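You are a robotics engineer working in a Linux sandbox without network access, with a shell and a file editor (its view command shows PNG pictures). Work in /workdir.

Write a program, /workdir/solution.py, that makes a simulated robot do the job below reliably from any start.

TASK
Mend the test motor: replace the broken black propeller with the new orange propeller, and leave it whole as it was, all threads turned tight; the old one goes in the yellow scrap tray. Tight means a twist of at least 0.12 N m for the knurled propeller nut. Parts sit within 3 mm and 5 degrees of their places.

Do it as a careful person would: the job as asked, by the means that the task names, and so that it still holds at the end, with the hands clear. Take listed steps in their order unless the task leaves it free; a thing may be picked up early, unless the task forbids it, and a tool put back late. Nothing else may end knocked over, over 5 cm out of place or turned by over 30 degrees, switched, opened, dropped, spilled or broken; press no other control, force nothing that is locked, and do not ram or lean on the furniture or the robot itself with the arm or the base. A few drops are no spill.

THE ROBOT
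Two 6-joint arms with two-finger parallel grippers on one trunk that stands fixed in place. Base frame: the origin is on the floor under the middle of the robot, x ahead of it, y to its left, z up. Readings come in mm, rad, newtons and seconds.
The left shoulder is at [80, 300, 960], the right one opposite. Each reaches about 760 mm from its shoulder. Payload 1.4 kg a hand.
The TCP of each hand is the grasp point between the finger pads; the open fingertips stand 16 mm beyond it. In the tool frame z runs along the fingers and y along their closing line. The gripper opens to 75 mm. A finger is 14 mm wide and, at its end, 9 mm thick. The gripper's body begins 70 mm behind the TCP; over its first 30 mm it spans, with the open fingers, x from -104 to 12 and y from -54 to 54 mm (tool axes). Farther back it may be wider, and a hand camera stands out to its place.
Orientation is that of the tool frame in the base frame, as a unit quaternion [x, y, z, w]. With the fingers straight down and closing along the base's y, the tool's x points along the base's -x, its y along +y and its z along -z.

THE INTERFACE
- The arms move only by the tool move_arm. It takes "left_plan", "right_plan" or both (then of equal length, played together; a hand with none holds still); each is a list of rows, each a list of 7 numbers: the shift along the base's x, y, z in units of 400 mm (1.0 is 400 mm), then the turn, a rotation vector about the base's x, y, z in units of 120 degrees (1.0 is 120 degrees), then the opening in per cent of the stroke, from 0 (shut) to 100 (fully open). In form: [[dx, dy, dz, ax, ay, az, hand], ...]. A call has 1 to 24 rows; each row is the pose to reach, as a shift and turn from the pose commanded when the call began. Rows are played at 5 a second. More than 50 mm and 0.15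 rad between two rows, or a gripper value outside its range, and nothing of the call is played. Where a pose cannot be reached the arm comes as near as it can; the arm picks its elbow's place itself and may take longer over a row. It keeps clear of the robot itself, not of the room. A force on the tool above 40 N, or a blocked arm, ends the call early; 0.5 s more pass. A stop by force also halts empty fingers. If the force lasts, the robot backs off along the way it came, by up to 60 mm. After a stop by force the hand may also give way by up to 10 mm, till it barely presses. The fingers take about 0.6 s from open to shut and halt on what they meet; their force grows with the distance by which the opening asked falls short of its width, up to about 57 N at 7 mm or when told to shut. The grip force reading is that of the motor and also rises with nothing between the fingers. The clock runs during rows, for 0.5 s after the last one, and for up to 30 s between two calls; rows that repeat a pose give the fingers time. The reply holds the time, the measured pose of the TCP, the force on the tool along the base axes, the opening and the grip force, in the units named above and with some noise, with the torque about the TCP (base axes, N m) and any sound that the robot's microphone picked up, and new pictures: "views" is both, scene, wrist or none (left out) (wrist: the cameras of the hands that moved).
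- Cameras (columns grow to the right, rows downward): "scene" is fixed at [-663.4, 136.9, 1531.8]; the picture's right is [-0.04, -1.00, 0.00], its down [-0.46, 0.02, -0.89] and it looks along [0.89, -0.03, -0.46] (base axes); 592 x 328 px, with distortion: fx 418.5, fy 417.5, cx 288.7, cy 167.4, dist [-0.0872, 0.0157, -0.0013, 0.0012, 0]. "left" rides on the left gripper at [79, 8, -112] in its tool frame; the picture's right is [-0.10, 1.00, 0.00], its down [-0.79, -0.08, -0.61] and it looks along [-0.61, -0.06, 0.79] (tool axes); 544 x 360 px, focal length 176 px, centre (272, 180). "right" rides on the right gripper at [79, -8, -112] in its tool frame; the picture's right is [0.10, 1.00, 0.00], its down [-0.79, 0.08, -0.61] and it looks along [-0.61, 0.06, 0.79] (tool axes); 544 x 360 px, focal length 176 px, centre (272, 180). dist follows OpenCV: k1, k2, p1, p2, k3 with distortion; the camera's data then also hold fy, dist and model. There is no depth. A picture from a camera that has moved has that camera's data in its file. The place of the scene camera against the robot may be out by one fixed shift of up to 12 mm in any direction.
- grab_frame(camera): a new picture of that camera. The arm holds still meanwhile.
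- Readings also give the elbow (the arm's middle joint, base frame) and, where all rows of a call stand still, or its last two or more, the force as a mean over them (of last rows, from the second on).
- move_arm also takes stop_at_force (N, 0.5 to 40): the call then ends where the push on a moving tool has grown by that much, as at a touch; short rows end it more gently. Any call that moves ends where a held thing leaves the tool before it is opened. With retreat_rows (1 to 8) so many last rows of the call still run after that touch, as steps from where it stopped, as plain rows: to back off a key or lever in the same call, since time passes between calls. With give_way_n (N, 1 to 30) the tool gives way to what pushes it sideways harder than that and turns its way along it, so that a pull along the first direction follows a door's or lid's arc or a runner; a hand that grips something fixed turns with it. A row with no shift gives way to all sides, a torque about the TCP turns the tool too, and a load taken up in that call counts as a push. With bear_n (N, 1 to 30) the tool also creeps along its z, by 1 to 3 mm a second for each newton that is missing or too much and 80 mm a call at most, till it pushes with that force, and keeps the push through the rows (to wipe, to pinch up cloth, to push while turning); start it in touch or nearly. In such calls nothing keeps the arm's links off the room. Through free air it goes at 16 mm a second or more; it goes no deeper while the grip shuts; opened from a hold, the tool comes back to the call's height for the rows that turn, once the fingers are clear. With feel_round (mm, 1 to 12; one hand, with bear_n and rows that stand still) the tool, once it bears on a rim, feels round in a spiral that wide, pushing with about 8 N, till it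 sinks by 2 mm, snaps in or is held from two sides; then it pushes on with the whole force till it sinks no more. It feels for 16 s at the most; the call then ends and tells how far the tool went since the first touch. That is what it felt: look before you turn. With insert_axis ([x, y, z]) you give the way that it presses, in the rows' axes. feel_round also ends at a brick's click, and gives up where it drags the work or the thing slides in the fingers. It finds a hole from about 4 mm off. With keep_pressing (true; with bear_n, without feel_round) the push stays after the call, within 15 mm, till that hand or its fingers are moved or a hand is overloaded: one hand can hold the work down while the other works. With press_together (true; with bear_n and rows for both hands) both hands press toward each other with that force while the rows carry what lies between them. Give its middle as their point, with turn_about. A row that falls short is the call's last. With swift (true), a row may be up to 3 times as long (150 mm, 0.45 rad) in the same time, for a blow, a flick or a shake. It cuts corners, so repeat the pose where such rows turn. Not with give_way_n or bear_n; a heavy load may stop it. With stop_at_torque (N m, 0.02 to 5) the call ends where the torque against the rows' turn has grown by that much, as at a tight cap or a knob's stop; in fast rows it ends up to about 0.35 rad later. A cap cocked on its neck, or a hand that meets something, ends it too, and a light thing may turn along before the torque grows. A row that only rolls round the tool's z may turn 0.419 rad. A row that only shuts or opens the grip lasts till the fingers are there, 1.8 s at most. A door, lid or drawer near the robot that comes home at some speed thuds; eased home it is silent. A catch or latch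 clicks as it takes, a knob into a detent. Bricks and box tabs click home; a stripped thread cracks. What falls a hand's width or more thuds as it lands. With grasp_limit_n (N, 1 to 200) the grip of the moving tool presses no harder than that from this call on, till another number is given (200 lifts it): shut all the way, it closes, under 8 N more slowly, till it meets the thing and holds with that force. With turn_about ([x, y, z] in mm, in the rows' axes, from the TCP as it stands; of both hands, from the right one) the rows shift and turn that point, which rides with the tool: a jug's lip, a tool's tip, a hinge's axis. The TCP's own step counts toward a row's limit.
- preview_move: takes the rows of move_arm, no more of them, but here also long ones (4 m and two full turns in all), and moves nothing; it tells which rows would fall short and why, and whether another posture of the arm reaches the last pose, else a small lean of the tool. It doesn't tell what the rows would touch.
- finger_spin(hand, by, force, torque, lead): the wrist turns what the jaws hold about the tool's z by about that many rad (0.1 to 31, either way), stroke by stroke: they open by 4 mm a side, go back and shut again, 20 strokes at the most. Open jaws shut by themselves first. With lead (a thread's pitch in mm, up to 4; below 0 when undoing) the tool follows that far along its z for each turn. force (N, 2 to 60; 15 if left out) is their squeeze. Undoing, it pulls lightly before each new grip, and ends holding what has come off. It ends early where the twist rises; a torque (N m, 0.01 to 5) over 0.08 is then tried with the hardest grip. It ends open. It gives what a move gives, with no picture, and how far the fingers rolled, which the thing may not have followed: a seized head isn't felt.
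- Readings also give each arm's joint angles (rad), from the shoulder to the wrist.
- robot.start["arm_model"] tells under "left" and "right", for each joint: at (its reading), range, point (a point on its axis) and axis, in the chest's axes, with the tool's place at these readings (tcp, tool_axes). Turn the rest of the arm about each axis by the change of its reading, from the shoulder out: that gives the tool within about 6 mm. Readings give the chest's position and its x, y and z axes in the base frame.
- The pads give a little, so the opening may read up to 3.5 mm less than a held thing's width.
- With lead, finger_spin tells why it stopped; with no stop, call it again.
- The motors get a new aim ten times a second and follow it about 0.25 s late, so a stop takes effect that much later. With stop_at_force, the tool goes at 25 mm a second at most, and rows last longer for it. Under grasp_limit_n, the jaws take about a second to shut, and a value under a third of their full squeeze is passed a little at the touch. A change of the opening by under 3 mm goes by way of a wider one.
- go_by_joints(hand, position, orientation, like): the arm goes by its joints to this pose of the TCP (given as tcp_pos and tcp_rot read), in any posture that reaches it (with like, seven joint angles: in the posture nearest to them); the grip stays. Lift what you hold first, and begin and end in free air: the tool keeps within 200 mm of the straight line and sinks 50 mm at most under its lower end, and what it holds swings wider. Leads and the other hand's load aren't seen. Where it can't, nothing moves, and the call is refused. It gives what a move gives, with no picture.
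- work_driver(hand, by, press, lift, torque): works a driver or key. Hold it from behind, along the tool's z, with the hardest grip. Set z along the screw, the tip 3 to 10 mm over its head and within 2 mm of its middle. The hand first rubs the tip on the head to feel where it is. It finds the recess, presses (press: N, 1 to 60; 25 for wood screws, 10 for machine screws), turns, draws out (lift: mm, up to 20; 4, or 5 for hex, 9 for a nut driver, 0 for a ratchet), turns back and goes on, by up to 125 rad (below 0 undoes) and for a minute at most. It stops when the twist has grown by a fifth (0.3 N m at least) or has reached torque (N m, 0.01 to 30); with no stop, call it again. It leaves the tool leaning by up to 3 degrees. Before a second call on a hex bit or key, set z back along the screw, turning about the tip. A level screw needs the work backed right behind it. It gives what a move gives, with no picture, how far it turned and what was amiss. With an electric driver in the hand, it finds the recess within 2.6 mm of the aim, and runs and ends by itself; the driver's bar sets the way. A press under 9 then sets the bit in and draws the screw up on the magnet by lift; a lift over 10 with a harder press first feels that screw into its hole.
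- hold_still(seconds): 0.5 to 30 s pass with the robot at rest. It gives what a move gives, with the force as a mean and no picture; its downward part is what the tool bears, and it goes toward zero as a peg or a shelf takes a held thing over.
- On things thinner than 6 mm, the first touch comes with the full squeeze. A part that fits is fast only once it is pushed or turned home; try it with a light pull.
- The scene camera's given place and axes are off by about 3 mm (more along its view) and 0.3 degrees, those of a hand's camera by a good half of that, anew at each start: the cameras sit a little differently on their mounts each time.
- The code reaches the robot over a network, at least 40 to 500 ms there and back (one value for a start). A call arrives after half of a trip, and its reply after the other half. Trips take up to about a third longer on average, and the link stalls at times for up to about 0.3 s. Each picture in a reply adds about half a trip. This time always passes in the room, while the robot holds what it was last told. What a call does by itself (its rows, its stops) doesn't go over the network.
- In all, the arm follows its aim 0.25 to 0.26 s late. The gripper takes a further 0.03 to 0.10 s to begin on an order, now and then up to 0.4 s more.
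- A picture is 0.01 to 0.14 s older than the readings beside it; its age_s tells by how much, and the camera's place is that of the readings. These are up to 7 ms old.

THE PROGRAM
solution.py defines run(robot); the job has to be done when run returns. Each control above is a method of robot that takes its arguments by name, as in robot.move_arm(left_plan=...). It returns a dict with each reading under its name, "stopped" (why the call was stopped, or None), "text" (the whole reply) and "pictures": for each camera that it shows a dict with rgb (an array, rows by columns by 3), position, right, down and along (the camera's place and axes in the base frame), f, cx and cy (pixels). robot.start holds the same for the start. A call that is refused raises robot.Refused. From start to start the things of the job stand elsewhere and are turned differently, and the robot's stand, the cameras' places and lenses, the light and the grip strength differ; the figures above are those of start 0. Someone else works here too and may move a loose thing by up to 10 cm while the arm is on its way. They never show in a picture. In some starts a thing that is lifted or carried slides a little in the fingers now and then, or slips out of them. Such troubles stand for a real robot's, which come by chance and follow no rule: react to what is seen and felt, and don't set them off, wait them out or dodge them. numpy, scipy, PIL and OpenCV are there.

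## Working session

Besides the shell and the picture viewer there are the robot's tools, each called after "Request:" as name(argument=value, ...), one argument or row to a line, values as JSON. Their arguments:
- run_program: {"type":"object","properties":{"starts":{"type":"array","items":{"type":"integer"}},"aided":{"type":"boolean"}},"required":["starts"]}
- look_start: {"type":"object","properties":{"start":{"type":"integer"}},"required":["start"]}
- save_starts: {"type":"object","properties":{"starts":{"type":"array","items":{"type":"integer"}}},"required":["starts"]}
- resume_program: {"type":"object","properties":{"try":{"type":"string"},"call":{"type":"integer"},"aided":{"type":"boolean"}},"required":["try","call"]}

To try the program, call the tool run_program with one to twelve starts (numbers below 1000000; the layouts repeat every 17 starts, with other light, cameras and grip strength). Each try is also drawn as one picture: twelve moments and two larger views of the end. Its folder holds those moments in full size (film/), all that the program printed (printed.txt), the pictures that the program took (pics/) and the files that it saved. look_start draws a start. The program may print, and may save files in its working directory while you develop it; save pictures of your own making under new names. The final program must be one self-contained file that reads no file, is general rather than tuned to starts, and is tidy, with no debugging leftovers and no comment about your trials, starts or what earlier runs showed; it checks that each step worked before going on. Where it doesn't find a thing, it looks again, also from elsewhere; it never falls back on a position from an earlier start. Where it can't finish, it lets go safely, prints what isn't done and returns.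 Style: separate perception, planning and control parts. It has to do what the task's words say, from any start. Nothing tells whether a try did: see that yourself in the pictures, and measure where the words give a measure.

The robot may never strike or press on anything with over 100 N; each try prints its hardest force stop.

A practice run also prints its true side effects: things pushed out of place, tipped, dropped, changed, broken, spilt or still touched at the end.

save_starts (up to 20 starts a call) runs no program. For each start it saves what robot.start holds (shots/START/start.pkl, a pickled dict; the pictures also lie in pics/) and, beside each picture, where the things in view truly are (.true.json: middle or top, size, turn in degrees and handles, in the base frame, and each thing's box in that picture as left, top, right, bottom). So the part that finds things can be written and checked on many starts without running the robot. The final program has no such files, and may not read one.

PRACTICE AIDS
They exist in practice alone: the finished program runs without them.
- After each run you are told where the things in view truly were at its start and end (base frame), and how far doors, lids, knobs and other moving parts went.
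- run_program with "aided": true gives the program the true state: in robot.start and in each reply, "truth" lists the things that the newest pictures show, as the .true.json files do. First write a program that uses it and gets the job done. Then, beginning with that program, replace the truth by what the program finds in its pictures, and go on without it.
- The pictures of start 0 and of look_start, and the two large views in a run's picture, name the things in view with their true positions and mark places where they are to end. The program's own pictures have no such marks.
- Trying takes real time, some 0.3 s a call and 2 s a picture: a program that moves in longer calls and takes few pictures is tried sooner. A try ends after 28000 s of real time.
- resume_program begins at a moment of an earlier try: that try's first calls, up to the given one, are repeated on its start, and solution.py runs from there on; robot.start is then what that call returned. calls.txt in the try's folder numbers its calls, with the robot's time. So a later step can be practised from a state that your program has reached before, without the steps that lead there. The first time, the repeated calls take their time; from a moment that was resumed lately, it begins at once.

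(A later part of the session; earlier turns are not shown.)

Request:
run_program(
  starts=[122,123,124,125,126,127,128,129,130,131,132,133],
)

```text
start 122: the program ran to its end; ended at 999 s after 515 calls; force stops 0; side effects: none; picture: runs/047_start122/film.png
truly, at the start (base frame, mm): orange propeller middle [584.0, -156.0, 771.0], turned -68.0 degrees; red nose cone middle [450.0, -160.0, 871.0], turned -90.0 degrees; broken black propeller middle [450.0, -150.0, 843.0], turned -90.0 degrees; scrap tray top [500.0, 50.0, 744.0], turned -90.0 degrees; yellow servo middle [555.0, -440.0, 763.0], turned -93.0 degrees; propeller holder middle [584.0, -156.0, 759.0], turned -68.0 degrees; green servo middle [555.0, -500.0, 763.0], turned -88.0 degrees; plywood deck middle [425.0, -570.0, 781.0], turned -90.0 degrees; yellow scrap tray middle [500.0, 50.0, 755.0], turned -90.0 degrees; red servo middle [555.0, -560.0, 763.0], turned -86.0 degrees; horn holder middle [640.0, -500.0, 748.0], turned -90.0 degrees; white servo horn middle [640.0, -555.0, 757.0], turned -90.0 degrees; propeller leaflet middle [777.0, -97.0, 873.0], turned -88.0 degrees; black clamp strap middle [595.0, -660.0, 747.0], turned -87.0 degrees
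truly, at the end (base frame, mm): orange propeller middle [450.0, -160.0, 843.0], turned 90.0 degrees; red nose cone middle [450.0, -160.0, 871.0], turned 163.0 degrees; broken black propeller middle [478.0, 42.0, 749.0], turned -179.0 degrees; scrap tray top [501.0, 45.0, 744.0], turned -90.0 degrees; yellow servo middle [555.0, -440.0, 763.0], turned -93.0 degrees; plywood deck middle [425.0, -570.0, 781.0], turned -90.0 degrees; green servo middle [555.0, -500.0, 763.0], turned -88.0 degrees; propeller holder middle [585.0, -156.0, 759.0], turned -68.0 degrees; red servo middle [555.0, -560.0, 763.0], turned -86.0 degrees; horn holder middle [640.0, -500.0, 748.0], turned -90.0 degrees
Mishap: the arm was stopped (stopped in row 9 (right hand): the held thing left the tool; the commanded pose is now the measured one).
The motor is mended.

start 123: the program ran to its end; ended at 1591 s after 872 calls; force stops 0; side effects: none; picture: runs/047_start123/film.png
truly, at the start (base frame, mm): orange propeller middle [536.0, -23.0, 771.0], turned -103.0 degrees; red nose cone middle [400.0, 40.0, 871.0], turned -90.0 degrees; broken black propeller middle [400.0, 50.0, 843.0], turned -90.0 degrees; scrap tray top [450.0, 250.0, 744.0], turned -90.0 degrees; plywood deck middle [375.0, -370.0, 781.0], turned -90.0 degrees; yellow scrap tray middle [450.0, 250.0, 755.0], turned -90.0 degrees; green servo middle [505.0, -300.0, 763.0], turned -88.0 degrees; red servo middle [505.0, -360.0, 763.0], turned -86.0 degrees; yellow servo middle [505.0, -240.0, 763.0], turned -93.0 degrees; white servo horn middle [590.0, -300.0, 757.0], turned -90.0 degrees; white servo horn middle [590.0, -355.0, 757.0], turned -90.0 degrees; horn holder middle [590.0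, -300.0, 748.0], turned -90.0 degrees; white servo horn middle [590.0, -245.0, 757.0], turned -90.0 degrees; black clamp strap middle [545.0, -460.0, 747.0], turned -87.0 degrees; grey receiver middle [410.0, -545.0, 752.0], turned -94.0 degrees; blue radio battery middle [340.0, -545.0, 752.0], turned -85.0 degrees
truly, at the end (base frame, mm): orange propeller middle [639.0, -102.0, 750.0], turned -83.0 degrees; knurled propeller nut middle [312.0, -12.0, 746.0], turned -53.0 degrees; red nose cone middle [443.0, 145.0, 761.0], turned -1.0 degrees; broken black propeller middle [443.0, 250.0, 749.0], turned -1.0 degrees; scrap tray top [444.0, 249.0, 744.0], turned -91.0 degrees; plywood deck middle [375.0, -370.0, 781.0], turned -90.0 degrees; blue radio battery middle [340.0, -545.0, 752.0], turned -85.0 degrees; grey receiver middle [410.0, -545.0, 752.0], turned -94.0 degrees; yellow scrap tray middle [444.0, 249.0, 755.0], turned -91.0 degrees; red servo middle [505.0, -360.0, 763.0], turned -86.0 degrees; green servo middle [505.0, -300.0, 763.0], turned -88.0 degrees; yellow servo middle [505.0, -240.0, 763.0], turned -93.0 degrees; black clamp strap middle [545.0, -460.0, 747.0], turned -87.0 degrees; white servo horn middle [590.0, -355.0, 757.0], turned -90.0 degrees; white servo horn middle [590.0, -300.0, 757.0], turned -90.0 degrees; horn holder middle [590.0, -300.0, 748.0], turned -90.0 degrees
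Mishap: the arm was stopped (stopped in row 6 (left hand): the held thing left the tool; the commanded pose is now the measured one).
Mishap: the orange propeller cannot be got hold of.
Mishap: the orange propeller cannot be got hold of.
Mishap: the orange propeller cannot be got hold of.
Mishap: the orange propeller is nowhere to be seen.
Mishap: the orange propeller is nowhere to be seen.
Mishap: the orange propeller is nowhere to be seen.
Not done: fit the new propeller.
Not done: put the nut on and tighten it.
Not done: put the nose cone back.

start 124: the program ran to its end; ended at 1224 s after 520 calls; force stops 0; side effects: none; picture: runs/047_start124/film.png
truly, at the start (base frame, mm): orange propeller middle [602.0, -167.0, 771.0], turned -74.0 degrees; red nose cone middle [450.0, -110.0, 871.0], turned -90.0 degrees; broken black propeller middle [450.0, -100.0, 843.0], turned -90.0 degrees; scrap tray top [500.0, 100.0, 744.0], turned -90.0 degrees; yellow servo middle [555.0, -390.0, 763.0], turned -93.0 degrees; green servo middle [555.0, -450.0, 763.0], turned -88.0 degrees; plywood deck middle [425.0, -520.0, 781.0], turned -90.0 degrees; yellow scrap tray middle [500.0, 100.0, 755.0], turned -90.0 degrees; propeller holder middle [602.0, -167.0, 759.0], turned -74.0 degrees; white servo horn middle [640.0, -395.0, 757.0], turned -90.0 degrees; red servo middle [555.0, -510.0, 763.0], turned -86.0 degrees; white servo horn middle [640.0, -450.0, 757.0], turned -90.0 degrees; horn holder middle [640.0, -450.0, 748.0], turned -90.0 degrees; white servo horn middle [640.0, -505.0, 757.0], turned -90.0 degrees; black clamp strap middle [595.0, -610.0, 747.0], turned -87.0 degrees; blue radio battery middle [390.0, -695.0, 752.0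], turned -85.0 degrees
truly, at the end (base frame, mm): orange propeller middle [450.0, -110.0, 843.0], turned -90.0 degrees; red nose cone middle [450.0, -110.0, 871.0], turned -90.0 degrees; broken black propeller middle [483.0, 92.0, 749.0], turned -179.0 degrees; scrap tray top [500.0, 100.0, 744.0], turned -90.0 degrees; yellow servo middle [555.0, -390.0, 763.0], turned -93.0 degrees; plywood deck middle [425.0, -520.0, 781.0], turned -90.0 degrees; green servo middle [555.0, -450.0, 763.0], turned -88.0 degrees; propeller holder middle [599.0, -168.0, 759.0], turned -74.0 degrees; red servo middle [555.0, -510.0, 763.0], turned -86.0 degrees; white servo horn middle [640.0, -395.0, 757.0], turned -90.0 degrees; white servo horn middle [640.0, -450.0, 757.0], turned -90.0 degrees; horn holder middle [640.0, -450.0, 748.0], turned -90.0 degrees; yellow scrap tray middle [500.0, 100.0, 755.0], turned -90.0 degrees; white servo horn middle [640.0, -505.0, 757.0], turned -90.0 degrees
The motor is mended.

start 125: the program ran to its end; ended at 999 s after 518 calls; force stops 0; side effects: none; picture: runs/047_start125/film.png
truly, at the start (base frame, mm): orange propeller middle [465.0, 208.0, 771.0], turned -78.0 degrees; red nose cone middle [361.0, 205.0, 871.0], turned -45.0 degrees; broken black propeller middle [354.0, 212.0, 843.0], turned -45.0 degrees; propeller holder middle [465.0, 208.0, 759.0], turned -78.0 degrees; propeller leaflet middle [535.0, 461.0, 873.0], turned -45.0 degrees; yellow scrap tray middle [247.0, 389.0, 755.0], turned -45.0 degrees; plywood deck middle [633.0, -103.0, 781.0], turned -45.0 degrees; yellow servo middle [633.0, 81.0, 763.0], turned -48.0 degrees; white servo horn middle [696.0, 138.0, 757.0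], turned -45.0 degrees; blue radio battery middle [732.0, -251.0, 752.0], turned -40.0 degrees; green servo middle [675.0, 39.0, 763.0], turned -43.0 degrees; white servo horn middle [735.0, 99.0, 757.0], turned -45.0 degrees; horn holder middle [735.0, 99.0, 748.0], turned -45.0 degrees; grey receiver middle [781.0, -202.0, 752.0], turned -49.0 degrees
truly, at the end (base frame, mm): orange propeller middle [360.0, 206.0, 843.0], turned -45.0 degrees; red nose cone middle [361.0, 205.0, 871.0], turned 27.0 degrees; broken black propeller middle [263.0, 404.0, 749.0], turned 44.0 degrees; scrap tray top [247.0, 389.0, 744.0], turned -45.0 degrees; yellow scrap tray middle [247.0, 389.0, 755.0], turned -45.0 degrees; propeller holder middle [465.0, 208.0, 759.0], turned -78.0 degrees; propeller leaflet middle [535.0, 461.0, 873.0], turned -45.0 degrees; yellow servo middle [633.0, 81.0, 763.0], turned -48.0 degrees
Mishap: the nose cone is not between the fingers.
The motor is mended.

start 126: the program ran to its end; ended at 1066 s after 539 calls; force stops 0; side effects: none; picture: runs/047_start126/film.png
truly, at the start (base frame, mm): orange propeller middle [483.0, -231.0, 771.0], turned -99.0 degrees; red nose cone middle [400.0, -110.0, 871.0], turned -90.0 degrees; broken black propeller middle [400.0, -100.0, 843.0], turned -90.0 degrees; scrap tray top [450.0, 100.0, 744.0], turned -90.0 degrees; propeller holder middle [483.0, -231.0, 759.0], turned -99.0 degrees; yellow servo middle [505.0, -390.0, 763.0], turned -93.0 degrees; green servo middle [505.0, -450.0, 763.0], turned -88.0 degrees; white servo horn middle [590.0, -395.0, 757.0], turned -90.0 degrees; yellow scrap tray middle [450.0, 100.0, 755.0], turned -90.0 degrees; plywood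 deck middle [375.0, -520.0, 781.0], turned -90.0 degrees; red servo middle [505.0, -510.0, 763.0], turned -86.0 degrees; horn holder middle [590.0, -450.0, 748.0], turned -90.0 degrees; black clamp strap middle [545.0, -610.0, 747.0], turned -87.0 degrees; radio deck leaflet middle [734.0, -520.0, 873.0], turned -90.0 degrees; propeller leaflet middle [709.0, -52.0, 873.0], turned -88.0 degrees; grey receiver middle [410.0, -695.0, 752.0], turned -94.0 degrees
truly, at the end (base frame, mm): orange propeller middle [400.0, -110.0, 843.0], turned 91.0 degrees; red nose cone middle [400.0, -110.0, 871.0], turned -89.0 degrees; broken black propeller middle [431.0, 98.0, 749.0], turned -179.0 degrees; scrap tray top [450.0, 100.0, 744.0], turned -90.0 degrees; propeller holder middle [482.0, -231.0, 759.0], turned -99.0 degrees; yellow servo middle [505.0, -390.0, 763.0], turned -93.0 degrees; green servo middle [505.0, -450.0, 763.0], turned -88.0 degrees; plywood deck middle [375.0, -520.0, 781.0], turned -90.0 degrees; red servo middle [505.0, -510.0, 763.0], turned -86.0 degrees; white servo horn middle [590.0, -395.0, 757.0], turned -90.0 degrees; horn holder middle [590.0, -450.0, 748.0], turned -90.0 degrees; yellow scrap tray middle [450.0, 100.0, 755.0], turned -90.0 degrees; black clamp strap middle [545.0, -610.0, 747.0], turned -87.0 degrees
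The motor is mended.

start 127: the program ran to its end; ended at 1032 s after 534 calls; force stops 0; side effects: none; picture: runs/047_start127/film.png
truly, at the start (base frame, mm): orange propeller middle [501.0, -16.0, 771.0], turned -102.0 degrees; red nose cone middle [400.0, -60.0, 871.0], turned -90.0 degrees; broken black propeller middle [400.0, -50.0, 843.0], turned -90.0 degrees; scrap tray top [450.0, 150.0, 744.0], turned -90.0 degrees; yellow servo middle [505.0, -340.0, 763.0], turned -93.0 degrees; green servo middle [505.0, -400.0, 763.0], turned -88.0 degrees; plywood deck middle [375.0, -470.0, 781.0], turned -90.0 degrees; yellow scrap tray middle [450.0, 150.0, 755.0], turned -90.0 degrees; red servo middle [505.0, -460.0, 763.0], turned -86.0 degrees; white servo horn middle [590.0, -345.0, 757.0], turned -90.0 degrees; horn holder middle [590.0, -400.0, 748.0], turned -90.0 degrees; propeller holder middle [501.0, -16.0, 759.0], turned -102.0 degrees; black clamp strap middle [545.0, -560.0, 747.0], turned -87.0 degrees; grey receiver middle [410.0, -645.0, 752.0], turned -94.0 degrees; radio deck leaflet middle [734.0, -470.0, 873.0], turned -90.0 degrees; propeller leaflet middle [706.0, -18.0, 873.0], turned -90.0 degrees
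truly, at the end (base frame, mm): orange propeller middle [400.0, -60.0, 843.0], turned -89.0 degrees; red nose cone middle [400.0, -60.0, 871.0], turned 140.0 degrees; broken black propeller middle [434.0, 160.0, 749.0], turned -176.0 degrees; scrap tray top [450.0, 150.0, 744.0], turned -90.0 degrees; yellow servo middle [505.0, -340.0, 763.0], turned -93.0 degrees; plywood deck middle [375.0, -470.0, 781.0], turned -90.0 degrees; green servo middle [505.0, -400.0, 763.0], turned -88.0 degrees; red servo middle [505.0, -460.0, 763.0], turned -86.0 degrees; white servo horn middle [590.0, -345.0, 757.0], turned -90.0 degrees; horn holder middle [590.0, -400.0, 748.0], turned -90.0 degrees; yellow scrap tray middle [450.0, 150.0, 755.0], turned -90.0 degrees; propeller holder middle [495.0, -21.0, 759.0], turned -102.0 degrees; black clamp strap middle [545.0, -560.0, 747.0], turned -87.0 degrees; blue radio battery middle [340.0, -645.0, 752.0], turned -85.0 degrees; grey receiver middle [410.0, -645.0, 752.0], turned -94.0 degrees
Mishap: a part does not come off.
The motor is mended.

start 128: the program ran to its end; ended at 1150 s after 597 calls; force stops 0; side effects: none; picture: runs/047_start128/film.png
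truly, at the start (base frame, mm): orange propeller middle [553.0, -89.0, 771.0], turned -112.0 degrees; red nose cone middle [400.0, 40.0, 871.0], turned -90.0 degrees; broken black propeller middle [400.0, 50.0, 843.0], turned -90.0 degrees; scrap tray top [450.0, 250.0, 744.0], turned -90.0 degrees; plywood deck middle [375.0, -370.0, 781.0], turned -90.0 degrees; yellow scrap tray middle [450.0, 250.0, 755.0], turned -90.0 degrees; green servo middle [505.0, -300.0, 763.0], turned -88.0 degrees; yellow servo middle [505.0, -240.0, 763.0], turned -93.0 degrees; red servo middle [505.0, -360.0, 763.0], turned -86.0 degrees; white servo horn middle [590.0, -300.0, 757.0], turned -90.0 degrees; white servo horn middle [590.0, -245.0, 757.0], turned -90.0 degrees; white servo horn middle [590.0, -355.0, 757.0], turned -90.0 degrees; horn holder middle [590.0, -300.0, 748.0], turned -90.0 degrees; black clamp strap middle [545.0, -460.0, 747.0], turned -87.0 degrees; grey receiver middle [410.0, -545.0, 752.0], turned -94.0 degrees; blue radio battery middle [340.0, -545.0, 752.0], turned -85.0 degrees
truly, at the end (base frame, mm): orange propeller middle [400.0, 41.0, 843.0], turned -90.0 degrees; red nose cone middle [400.0, 40.0, 871.0], turned -90.0 degrees; broken black propeller middle [451.0, 248.0, 749.0], turned -1.0 degrees; scrap tray top [450.0, 250.0, 744.0], turned -90.0 degrees; plywood deck middle [375.0, -370.0, 781.0], turned -90.0 degrees; blue radio battery middle [340.0, -545.0, 752.0], turned -85.0 degrees; grey receiver middle [410.0, -545.0, 752.0], turned -94.0 degrees; yellow scrap tray middle [450.0, 250.0, 755.0], turned -90.0 degrees; red servo middle [505.0, -360.0, 763.0], turned -86.0 degrees; green servo middle [505.0, -300.0, 763.0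], turned -88.0 degrees; yellow servo middle [505.0, -240.0, 763.0], turned -93.0 degrees; black clamp strap middle [545.0, -460.0, 747.0], turned -87.0 degrees; white servo horn middle [590.0, -355.0, 757.0], turned -90.0 degrees; white servo horn middle [590.0, -300.0, 757.0], turned -90.0 degrees; horn holder middle [590.0, -300.0, 748.0], turned -90.0 degrees; white servo horn middle [590.0, -245.0, 757.0], turned -90.0 degrees
The motor is mended.

start 129: the program ran to its end; ended at 1129 s after 524 calls; force stops 0; side effects: none; picture: runs/047_start129/film.png
truly, at the start (base frame, mm): orange propeller middle [479.0, -93.0, 771.0], turned -95.0 degrees; red nose cone middle [400.0, -60.0, 871.0], turned -90.0 degrees; broken black propeller middle [400.0, -50.0, 843.0], turned -90.0 degrees; scrap tray top [450.0, 150.0, 744.0], turned -90.0 degrees; yellow servo middle [505.0, -340.0, 763.0], turned -93.0 degrees; green servo middle [505.0, -400.0, 763.0], turned -88.0 degrees; yellow scrap tray middle [450.0, 150.0, 755.0], turned -90.0 degrees; plywood deck middle [375.0, -470.0, 781.0], turned -90.0 degrees; red servo middle [505.0, -460.0, 763.0], turned -86.0 degrees; white servo horn middle [590.0, -345.0, 757.0], turned -90.0 degrees; horn holder middle [590.0, -400.0, 748.0], turned -90.0 degrees; propeller holder middle [479.0, -93.0, 759.0], turned -95.0 degrees; black clamp strap middle [545.0, -560.0, 747.0], turned -87.0 degrees; grey receiver middle [410.0, -645.0, 752.0], turned -94.0 degrees; radio deck leaflet middle [734.0, -470.0, 873.0], turned -90.0 degrees; propeller leaflet middle [713.0, 20.0, 873.0], turned -91.0 degrees
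truly, at the end (base frame, mm): orange propeller middle [400.0, -60.0, 843.0], turned 91.0 degrees; red nose cone middle [400.0, -60.0, 871.0], turned 155.0 degrees; broken black propeller middle [432.0, 141.0, 749.0], turned -176.0 degrees; scrap tray top [450.0, 150.0, 744.0], turned -90.0 degrees; yellow servo middle [505.0, -340.0, 763.0], turned -93.0 degrees; plywood deck middle [375.0, -470.0, 781.0], turned -90.0 degrees; green servo middle [505.0, -400.0, 763.0], turned -88.0 degrees; red servo middle [505.0, -460.0, 763.0], turned -86.0 degrees; white servo horn middle [590.0, -345.0, 757.0], turned -90.0 degrees; propeller holder middle [479.0, -93.0, 759.0], turned -95.0 degrees; yellow scrap tray middle [450.0, 150.0, 755.0], turned -90.0 degrees; white servo horn middle [590.0, -400.0, 757.0], turned -90.0 degrees; horn holder middle [590.0, -400.0, 748.0], turned -90.0 degrees; black clamp strap middle [545.0, -560.0, 747.0], turned -87.0 degrees; blue radio battery middle [340.0, -645.0, 752.0], turned -85.0 degrees; grey receiver middle [410.0, -645.0, 752.0], turned -94.0 degrees
Mishap: the arm was stopped (stopped in row 21 (right hand): the held thing left the tool; the commanded pose is now the measured one).
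The motor is mended.

start 130: the program ran to its end; ended at 1089 s after 553 calls; force stops 0; side effects: none; picture: runs/047_start130/film.png
truly, at the start (base frame, mm): orange propeller middle [609.0, -56.0, 771.0], turned -107.0 degrees; red nose cone middle [450.0, -60.0, 871.0], turned -90.0 degrees; broken black propeller middle [450.0, -50.0, 843.0], turned -90.0 degrees; scrap tray top [500.0, 150.0, 744.0], turned -90.0 degrees; yellow servo middle [555.0, -340.0, 763.0], turned -93.0 degrees; plywood deck middle [425.0, -470.0, 781.0], turned -90.0 degrees; yellow scrap tray middle [500.0, 150.0, 755.0], turned -90.0 degrees; red servo middle [555.0, -460.0, 763.0], turned -86.0 degrees; white servo horn middle [640.0, -345.0, 757.0], turned -90.0 degrees; horn holder middle [640.0, -400.0, 748.0], turned -90.0 degrees; propeller holder middle [609.0, -56.0, 759.0], turned -107.0 degrees; black clamp strap middle [595.0, -560.0, 747.0], turned -87.0 degrees; blue radio battery middle [390.0, -645.0, 752.0], turned -85.0 degrees; grey receiver middle [460.0, -645.0, 752.0], turned -94.0 degrees; radio deck leaflet middle [784.0, -470.0, 873.0], turned -90.0 degrees
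truly, at the end (base frame, mm): orange propeller middle [450.0, -60.0, 843.0], turned 91.0 degrees; red nose cone middle [450.0, -60.0, 871.0], turned -43.0 degrees; broken black propeller middle [483.0, 152.0, 754.0], turned 167.0 degrees; scrap tray top [500.0, 150.0, 744.0], turned -90.0 degrees; plywood deck middle [425.0, -470.0, 781.0], turned -90.0 degrees; yellow servo middle [555.0, -340.0, 763.0], turned -93.0 degrees; green servo middle [555.0, -400.0, 763.0], turned -88.0 degrees; red servo middle [555.0, -460.0, 763.0], turned -86.0 degrees; white servo horn middle [640.0, -345.0, 757.0], turned -90.0 degrees; yellow scrap tray middle [500.0, 150.0, 755.0], turned -90.0 degrees; white servo horn middle [640.0, -400.0, 757.0], turned -90.0 degrees; horn holder middle [640.0, -400.0, 748.0], turned -90.0 degrees; blue radio battery middle [390.0, -645.0, 752.0], turned -85.0 degrees; grey receiver middle [460.0, -645.0, 752.0], turned -94.0 degrees; propeller holder middle [609.0, -56.0, 759.0], turned -107.0 degrees; black clamp strap middle [595.0, -560.0, 747.0], turned -87.0 degrees
The motor is mended.

start 131: the program ran to its end; ended at 1157 s after 505 calls; force stops 0; side effects: none; picture: runs/047_start131/film.png
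truly, at the start (base frame, mm): orange propeller middle [491.0, 88.0, 771.0], turned -19.0 degrees; red nose cone middle [361.0, 134.0, 871.0], turned -45.0 degrees; broken black propeller middle [354.0, 141.0, 843.0], turned -45.0 degrees; scrap tray top [247.0, 318.0, 744.0], turned -45.0 degrees; propeller leaflet middle [536.0, 402.0, 873.0], turned -43.0 degrees; yellow scrap tray middle [247.0, 318.0, 755.0], turned -45.0 degrees; propeller holder middle [491.0, 88.0, 759.0], turned -19.0 degrees; plywood deck middle [633.0, -173.0, 781.0], turned -45.0 degrees; blue radio battery middle [732.0, -322.0, 752.0], turned -40.0 degrees; yellow servo middle [633.0, 11.0, 763.0], turned -48.0 degrees; white servo horn middle [696.0, 67.0, 757.0], turned -45.0 degrees; grey receiver middle [781.0, -272.0, 752.0], turned -49.0 degrees; green servo middle [675.0, -32.0, 763.0], turned -43.0 degrees; red servo middle [718.0, -74.0, 763.0], turned -41.0 degrees
truly, at the end (base frame, mm): orange propeller middle [361.0, 135.0, 843.0], turned -45.0 degrees; red nose cone middle [361.0, 134.0, 871.0], turned -44.0 degrees; broken black propeller middle [264.0, 334.0, 749.0], turned 44.0 degrees; scrap tray top [247.0, 318.0, 744.0], turned -45.0 degrees; yellow scrap tray middle [247.0, 318.0, 755.0], turned -45.0 degrees; propeller leaflet middle [536.0, 402.0, 873.0], turned -43.0 degrees; propeller holder middle [490.0, 89.0, 759.0], turned -19.0 degrees
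The motor is mended.

start 132: the program ran to its end; ended at 1845 s after 917 calls; force stops 3, the hardest at 40 N; side effects: none; picture: runs/047_start132/film.png
truly, at the start (base frame, mm): orange propeller middle [479.0, -183.0, 771.0], turned -81.0 degrees; red nose cone middle [450.0, -60.0, 871.0], turned -90.0 degrees; broken black propeller middle [450.0, -50.0, 843.0], turned -90.0 degrees; scrap tray top [500.0, 150.0, 744.0], turned -90.0 degrees; propeller holder middle [479.0, -183.0, 759.0], turned -81.0 degrees; yellow servo middle [555.0, -340.0, 763.0], turned -93.0 degrees; plywood deck middle [425.0, -470.0, 781.0], turned -90.0 degrees; green servo middle [555.0, -400.0, 763.0], turned -88.0 degrees; yellow scrap tray middle [500.0, 150.0, 755.0], turned -90.0 degrees; red servo middle [555.0, -460.0, 763.0], turned -86.0 degrees; white servo horn middle [640.0, -345.0, 757.0], turned -90.0 degrees; white servo horn middle [640.0, -400.0, 757.0], turned -90.0 degrees; horn holder middle [640.0, -400.0, 748.0], turned -90.0 degrees; black clamp strap middle [595.0, -560.0, 747.0], turned -87.0 degrees; blue radio battery middle [390.0, -645.0, 752.0], turned -85.0 degrees; grey receiver middle [460.0, -645.0, 752.0], turned -94.0 degrees
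truly, at the end (base frame, mm): orange propeller middle [450.0, -60.0, 843.0], turned 90.0 degrees; red nose cone middle [450.0, -60.0, 871.0], turned -168.0 degrees; broken black propeller middle [482.0, 144.0, 749.0], turned -175.0 degrees; scrap tray top [500.0, 150.0, 744.0], turned -90.0 degrees; plywood deck middle [425.0, -470.0, 781.0], turned -90.0 degrees; propeller holder middle [479.0, -183.0, 759.0], turned -81.0 degrees; yellow servo middle [555.0, -329.0, 763.0], turned -117.0 degrees; green servo middle [556.0, -400.0, 763.0], turned -87.0 degrees; red servo middle [555.0, -460.0, 763.0], turned -86.0 degrees; white servo horn middle [640.0, -345.0, 757.0], turned -90.0 degrees; yellow scrap tray middle [500.0, 150.0, 755.0], turned -90.0 degrees; white servo horn middle [640.0, -400.0, 757.0], turned -90.0 degrees; horn holder middle [640.0, -400.0, 748.0], turned -90.0 degrees; blue radio battery middle [390.0, -645.0, 752.0], turned -85.0 degrees; grey receiver middle [460.0, -645.0, 752.0], turned -94.0 degrees; black clamp strap middle [595.0, -560.0, 747.0], turned -87.0 degrees
Mishap: the arm was stopped (stopped in row 8 (right hand): the held thing left the tool; the commanded pose is now the measured one).
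Mishap: the nose cone cannot be got hold of.
Mishap: the arm was stopped (stopped in row 2 (right hand): the force on the tool passed its limit at 40 N (the readings are from after the stop); the commanded pose is now the measured one).
Mishap: the arm was stopped (stopped in row 2 (right hand): the force on the tool passed its limit at 40 N (the readings are from after the stop); the commanded pose is now the measured one).
Mishap: the arm was stopped (stopped in row 2 (right hand): the force on the tool passed its limit at 40 N (the readings are from after the stop); the commanded pose is now the measured one).
The motor is mended.

start 133: the program ran to its end; ended at 985 s after 520 calls; force stops 0; side effects: none; picture: runs/047_start133/film.png
truly, at the start (base frame, mm): orange propeller middle [634.0, -79.0, 771.0], turned -85.0 degrees; red nose cone middle [450.0, -60.0, 871.0], turned -90.0 degrees; broken black propeller middle [450.0, -50.0, 843.0], turned -90.0 degrees; scrap tray top [500.0, 150.0, 744.0], turned -90.0 degrees; yellow servo middle [555.0, -340.0, 763.0], turned -93.0 degrees; plywood deck middle [425.0, -470.0, 781.0], turned -90.0 degrees; yellow scrap tray middle [500.0, 150.0, 755.0], turned -90.0 degrees; red servo middle [555.0, -460.0, 763.0], turned -86.0 degrees; white servo horn middle [640.0, -345.0, 757.0], turned -90.0 degrees; horn holder middle [640.0, -400.0, 748.0], turned -90.0 degrees; black clamp strap middle [595.0, -560.0, 747.0], turned -87.0 degrees; propeller holder middle [634.0, -79.0, 759.0], turned -85.0 degrees; blue radio battery middle [390.0, -645.0, 752.0], turned -85.0 degrees; grey receiver middle [460.0, -645.0, 752.0], turned -94.0 degrees; radio deck leaflet middle [784.0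, -470.0, 873.0], turned -90.0 degrees
truly, at the end (base frame, mm): orange propeller middle [450.0, -60.0, 843.0], turned 91.0 degrees; red nose cone middle [450.0, -60.0, 871.0], turned -58.0 degrees; broken black propeller middle [484.0, 142.0, 749.0], turned -177.0 degrees; scrap tray top [500.0, 150.0, 744.0], turned -90.0 degrees; plywood deck middle [425.0, -470.0, 781.0], turned -90.0 degrees; yellow servo middle [555.0, -340.0, 763.0], turned -93.0 degrees; green servo middle [555.0, -400.0, 763.0], turned -88.0 degrees; red servo middle [555.0, -460.0, 763.0], turned -86.0 degrees; yellow scrap tray middle [500.0, 150.0, 755.0], turned -90.0 degrees; white servo horn middle [640.0, -345.0, 757.0], turned -90.0 degrees; white servo horn middle [640.0, -400.0, 757.0], turned -90.0 degrees; horn holder middle [640.0, -400.0, 748.0], turned -90.0 degrees; blue radio battery middle [390.0, -645.0, 752.0], turned -85.0 degrees; grey receiver middle [460.0, -645.0, 752.0], turned -94.0 degrees; black clamp strap middle [595.0, -560.0, 747.0], turned -87.0 degrees; propeller holder middle [633.0, -79.0, 759.0], turned -85.0 degrees
The motor is mended.
```

```bash
cd /workdir; cp solution.py dev/final_b.py; ls runs/047_start123 | head; wc -l runs/047_start123/calls.txt; ls runs/047_start123/pics | wc -l; grep -n -i "stopp\|left the tool" runs/047_start123/calls.txt | head; sed -n '300,303p' runs/047_start123/calls.txt | cut -c1-300; cat dev/mont.py
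```

```text
calls.txt
film
film.png
pics
printed.txt
solution.py
872 runs/047_start123/calls.txt
256
300 614.2 s move_arm
301 616.7 s move_arm
302 617.5 s move_arm
303 619.8 s move_arm
"""montage: mont.py RUN first last [scale]"""
import sys,glob,cv2,numpy as np,os
run,a,b=sys.argv[1],int(sys.argv[2]),int(sys.argv[3]);s=float(sys.argv[4]) if len(sys.argv)>4 else 0.5
fs=[f for f in sorted(glob.glob('/workdir/runs/%s/pics/*.png'%run),key=lambda f:int(os.path.basename(f).split('_')[0])) if a<=int(os.path.basename(f).split('_')[0])<=b]
ims=[]
for f in fs:
    im=cv2.resize(cv2.imread(f),(int(544*s),int(360*s)),interpolation=cv2.INTER_AREA);cv2.putText(im,os.path.basename(f).split('_')[0],(3,15),0,0.5,(0,255,255),2);ims.append(im)
n=max(1,int(1400//ims[0].shape[1]))
while len(ims)%n: ims.append(ims[0]*0)
cv2.imwrite('/workdir/dev/m.png',np.vstack([np.hstack(ims[i:i+n]) for i in range(0,len(ims),n)]));print(len(fs))
```

View /workdir/runs/047_start123/film.png

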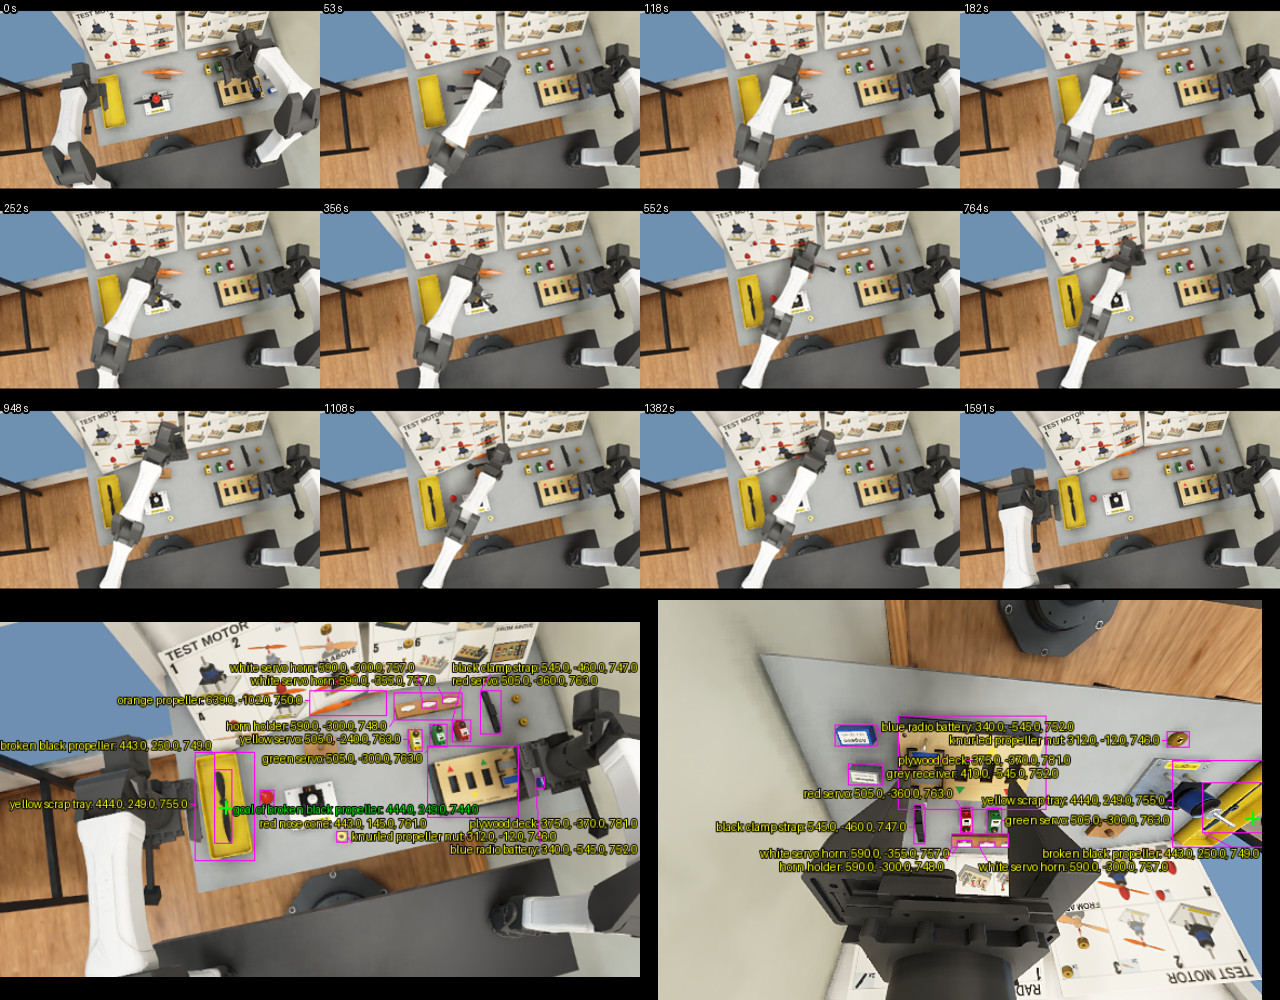

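```bash
cd /workdir; ls runs/047_start123/pics | grep png | sed 's/_.*//' | sort -n | tr '\n' ' '; echo; awk '$2>520 && $2<600{print $1}' runs/047_start123/calls.txt | sed -n '1p;$p'; python dev/mont.py 047_start123 245 420 0.5
```

```text
000 000 000 005 010 013 017 020 025 029 036 040 050 057 060 073 085 097 109 121 132 144 155 168 179 190 201 210 215 223 229 232 238 243 245 252 258 261 277 279 284 287 299 302 309 314 319 322 344 348 352 355 382 386 391 394 406 409 427 430 458 461 476 479 495 498 523 528 531 535 537 539 542 544 548 552 557 560 576 580 585 588 601 604 623 626 638 641 654 657 669 672 688 691 706 709 715 720 722 725 729 732 741 744 759 762 772 775 783 786 793 796 812 815 824 828 832 835 863 868 872 877 892 897 902 907 922 926 
243
287
24
```

View /workdir/dev/m.png

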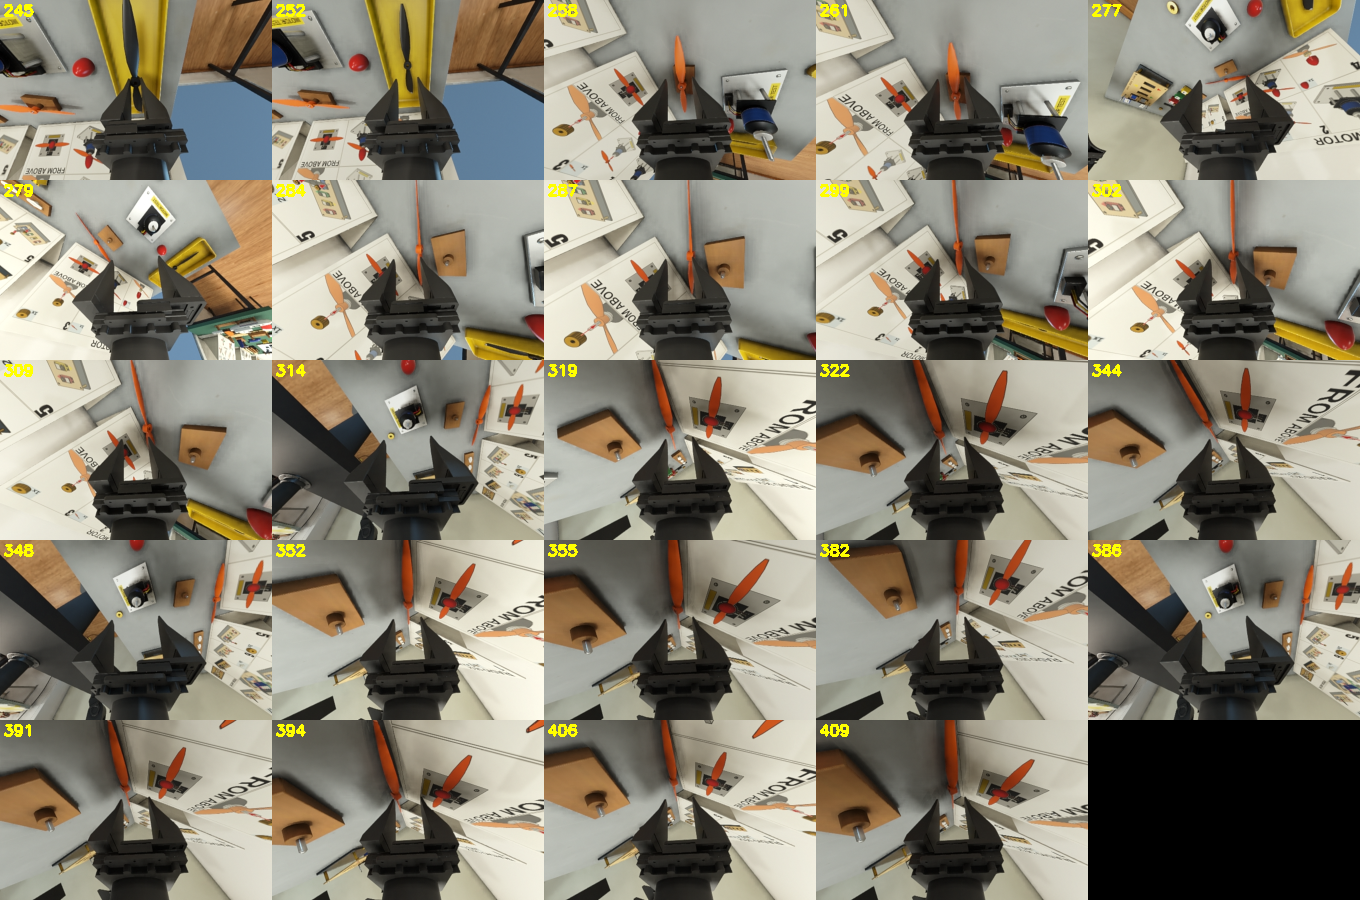

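```bash
cd /workdir; ls runs/047_start132/pics | grep png | sed 's/_.*//' | sort -n | tr '\n' ' '; echo; grep -v move_arm runs/047_start132/calls.txt; python dev/mont.py 047_start132 25 330 0.37
```

```text
000 000 000 005 010 013 017 020 025 029 039 045 055 061 064 076 091 105 118 130 141 153 164 176 188 199 210 219 223 232 238 241 247 252 253 255 262 268 271 277 282 290 297 300 309 313 322 325 328 337 343 345 353 363 368 371 377 383 384 386 395 407 417 428 438 449 459 470 480 502 526 547 569 579 585 588 596 603 606 609 613 616 623 626 634 637 655 658 664 667 675 678 692 695 701 704 712 715 729 732 741 745 749 752 758 761 770 773 786 789 797 805 808 822 825 831 837 843 849 852 861 869 872 878 882 886 889 895 901 909 914 919 922 928 932 941 946 950 953 961 965 967 976 
546 1103.5 s go_by_joints
679 1353.9 s go_by_joints
774 1527.2 s go_by_joints
780 1536.4 s go_by_joints
786 1545.4 s go_by_joints
915 1839.8 s go_by_joints
41
```

View /workdir/dev/m.png

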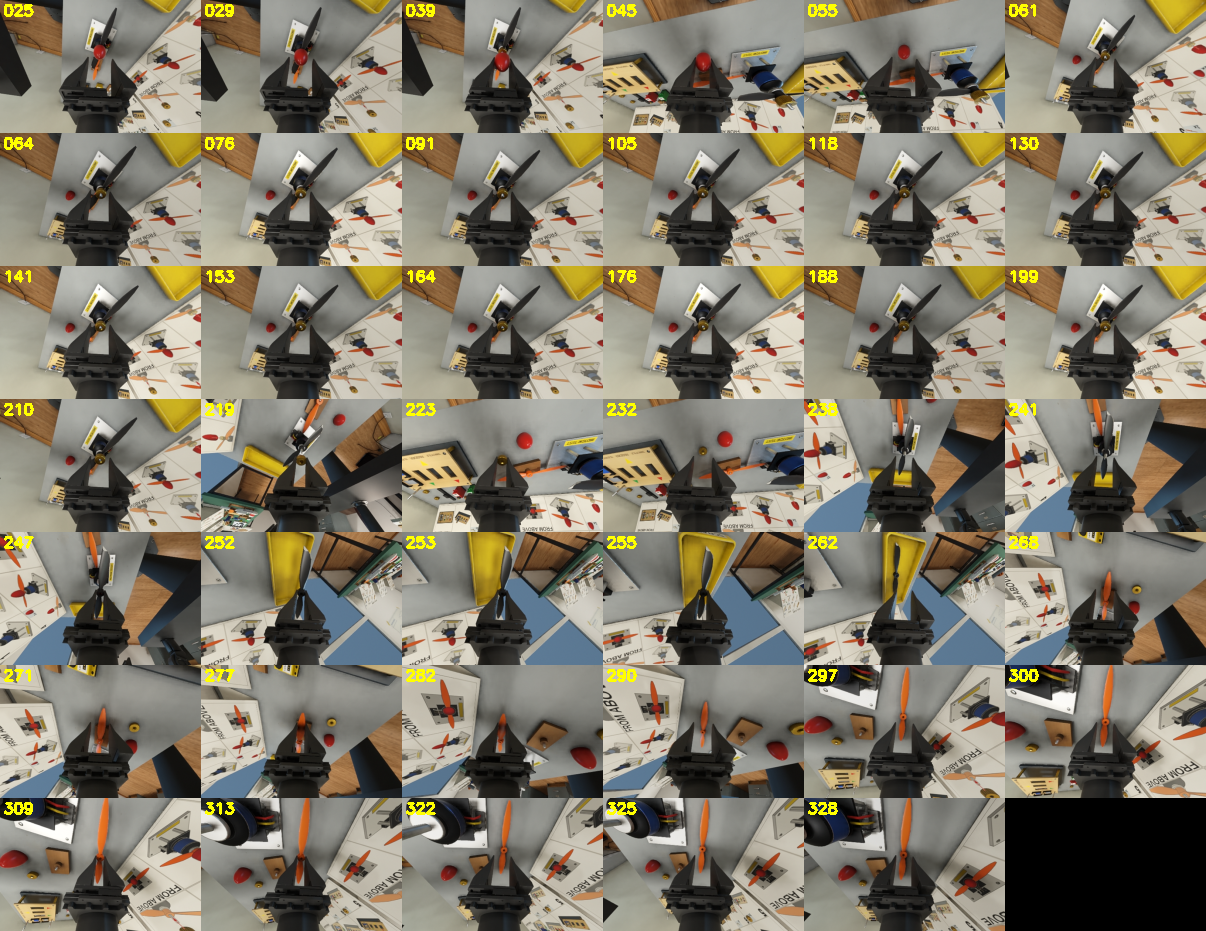

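```bash
cd /workdir; python dev/mont.py 047_start132 579 872 0.36
```

```text
50
```

View /workdir/dev/m.png

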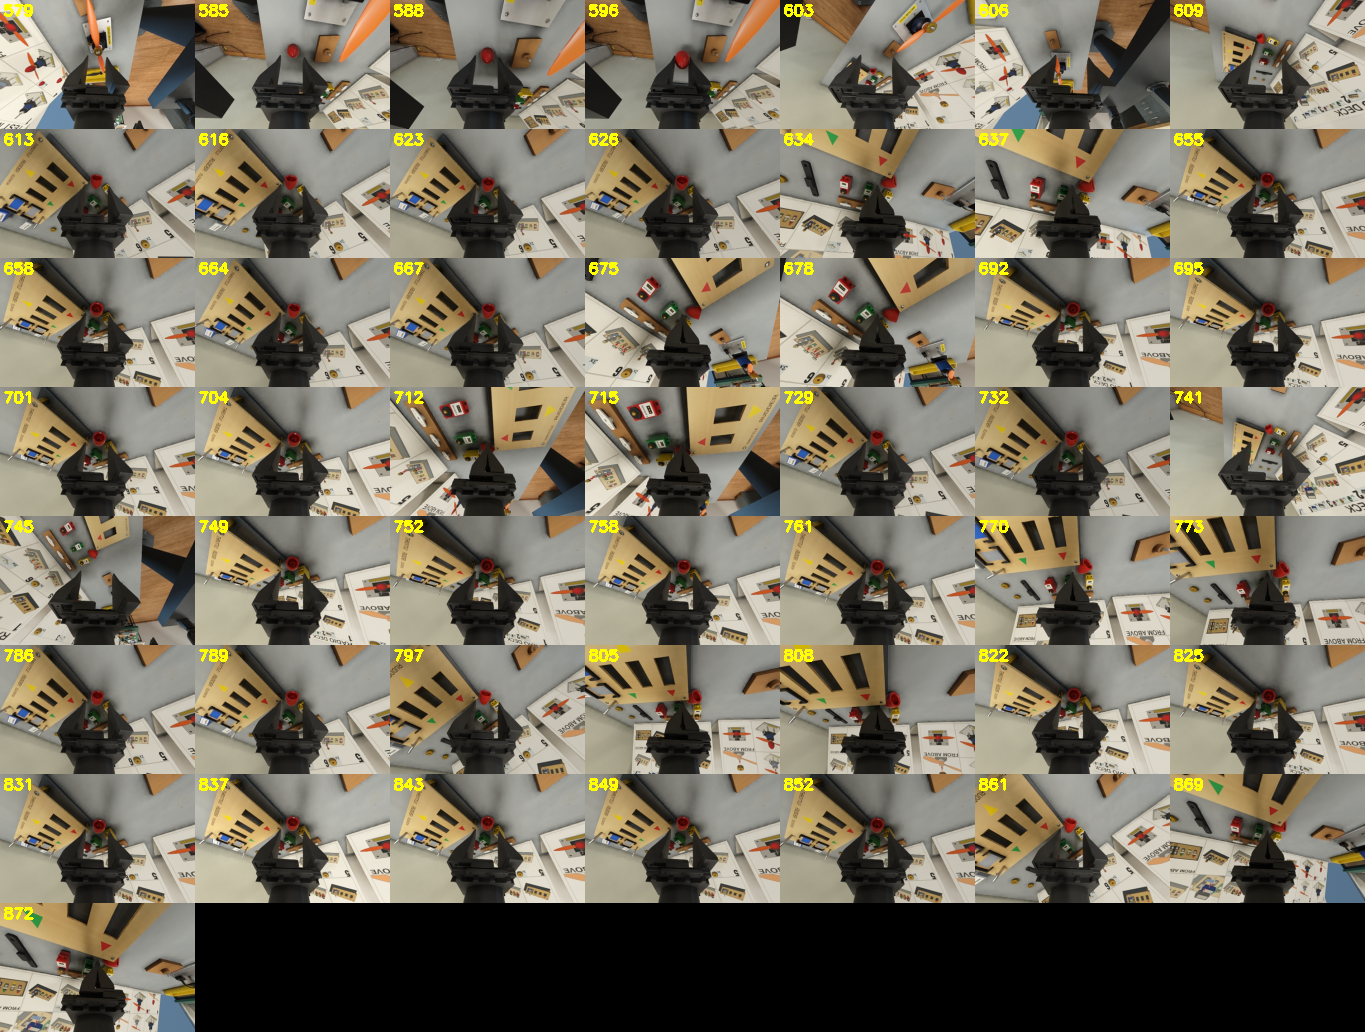

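```bash
cd /workdir; for s in 127 125 122 129; do echo $s; grep -v move_arm runs/047_start$s/calls.txt; done; ls runs/047_start127/pics | grep png | sed 's/_.*//' | sort -n | tr '\n' ' '; python dev/mont.py 047_start127 205 320 0.5
```

```text
127
226 485.1 s go_by_joints
532 1027.2 s go_by_joints
125
40 95.2 s go_by_joints
516 995.2 s go_by_joints
122
35 82.4 s go_by_joints
513 994.9 s go_by_joints
129
172 409.6 s go_by_joints
522 1123.3 s go_by_joints
000 000 000 005 010 013 017 020 025 029 037 044 054 060 063 075 087 099 111 123 134 146 157 168 181 192 201 206 214 221 224 230 235 237 244 250 253 269 272 279 283 292 297 300 306 311 313 323 330 333 339 345 347 356 369 382 393 403 414 425 435 446 467 489 511 532 541 548 551 555 558 566 570 572 582 20
```

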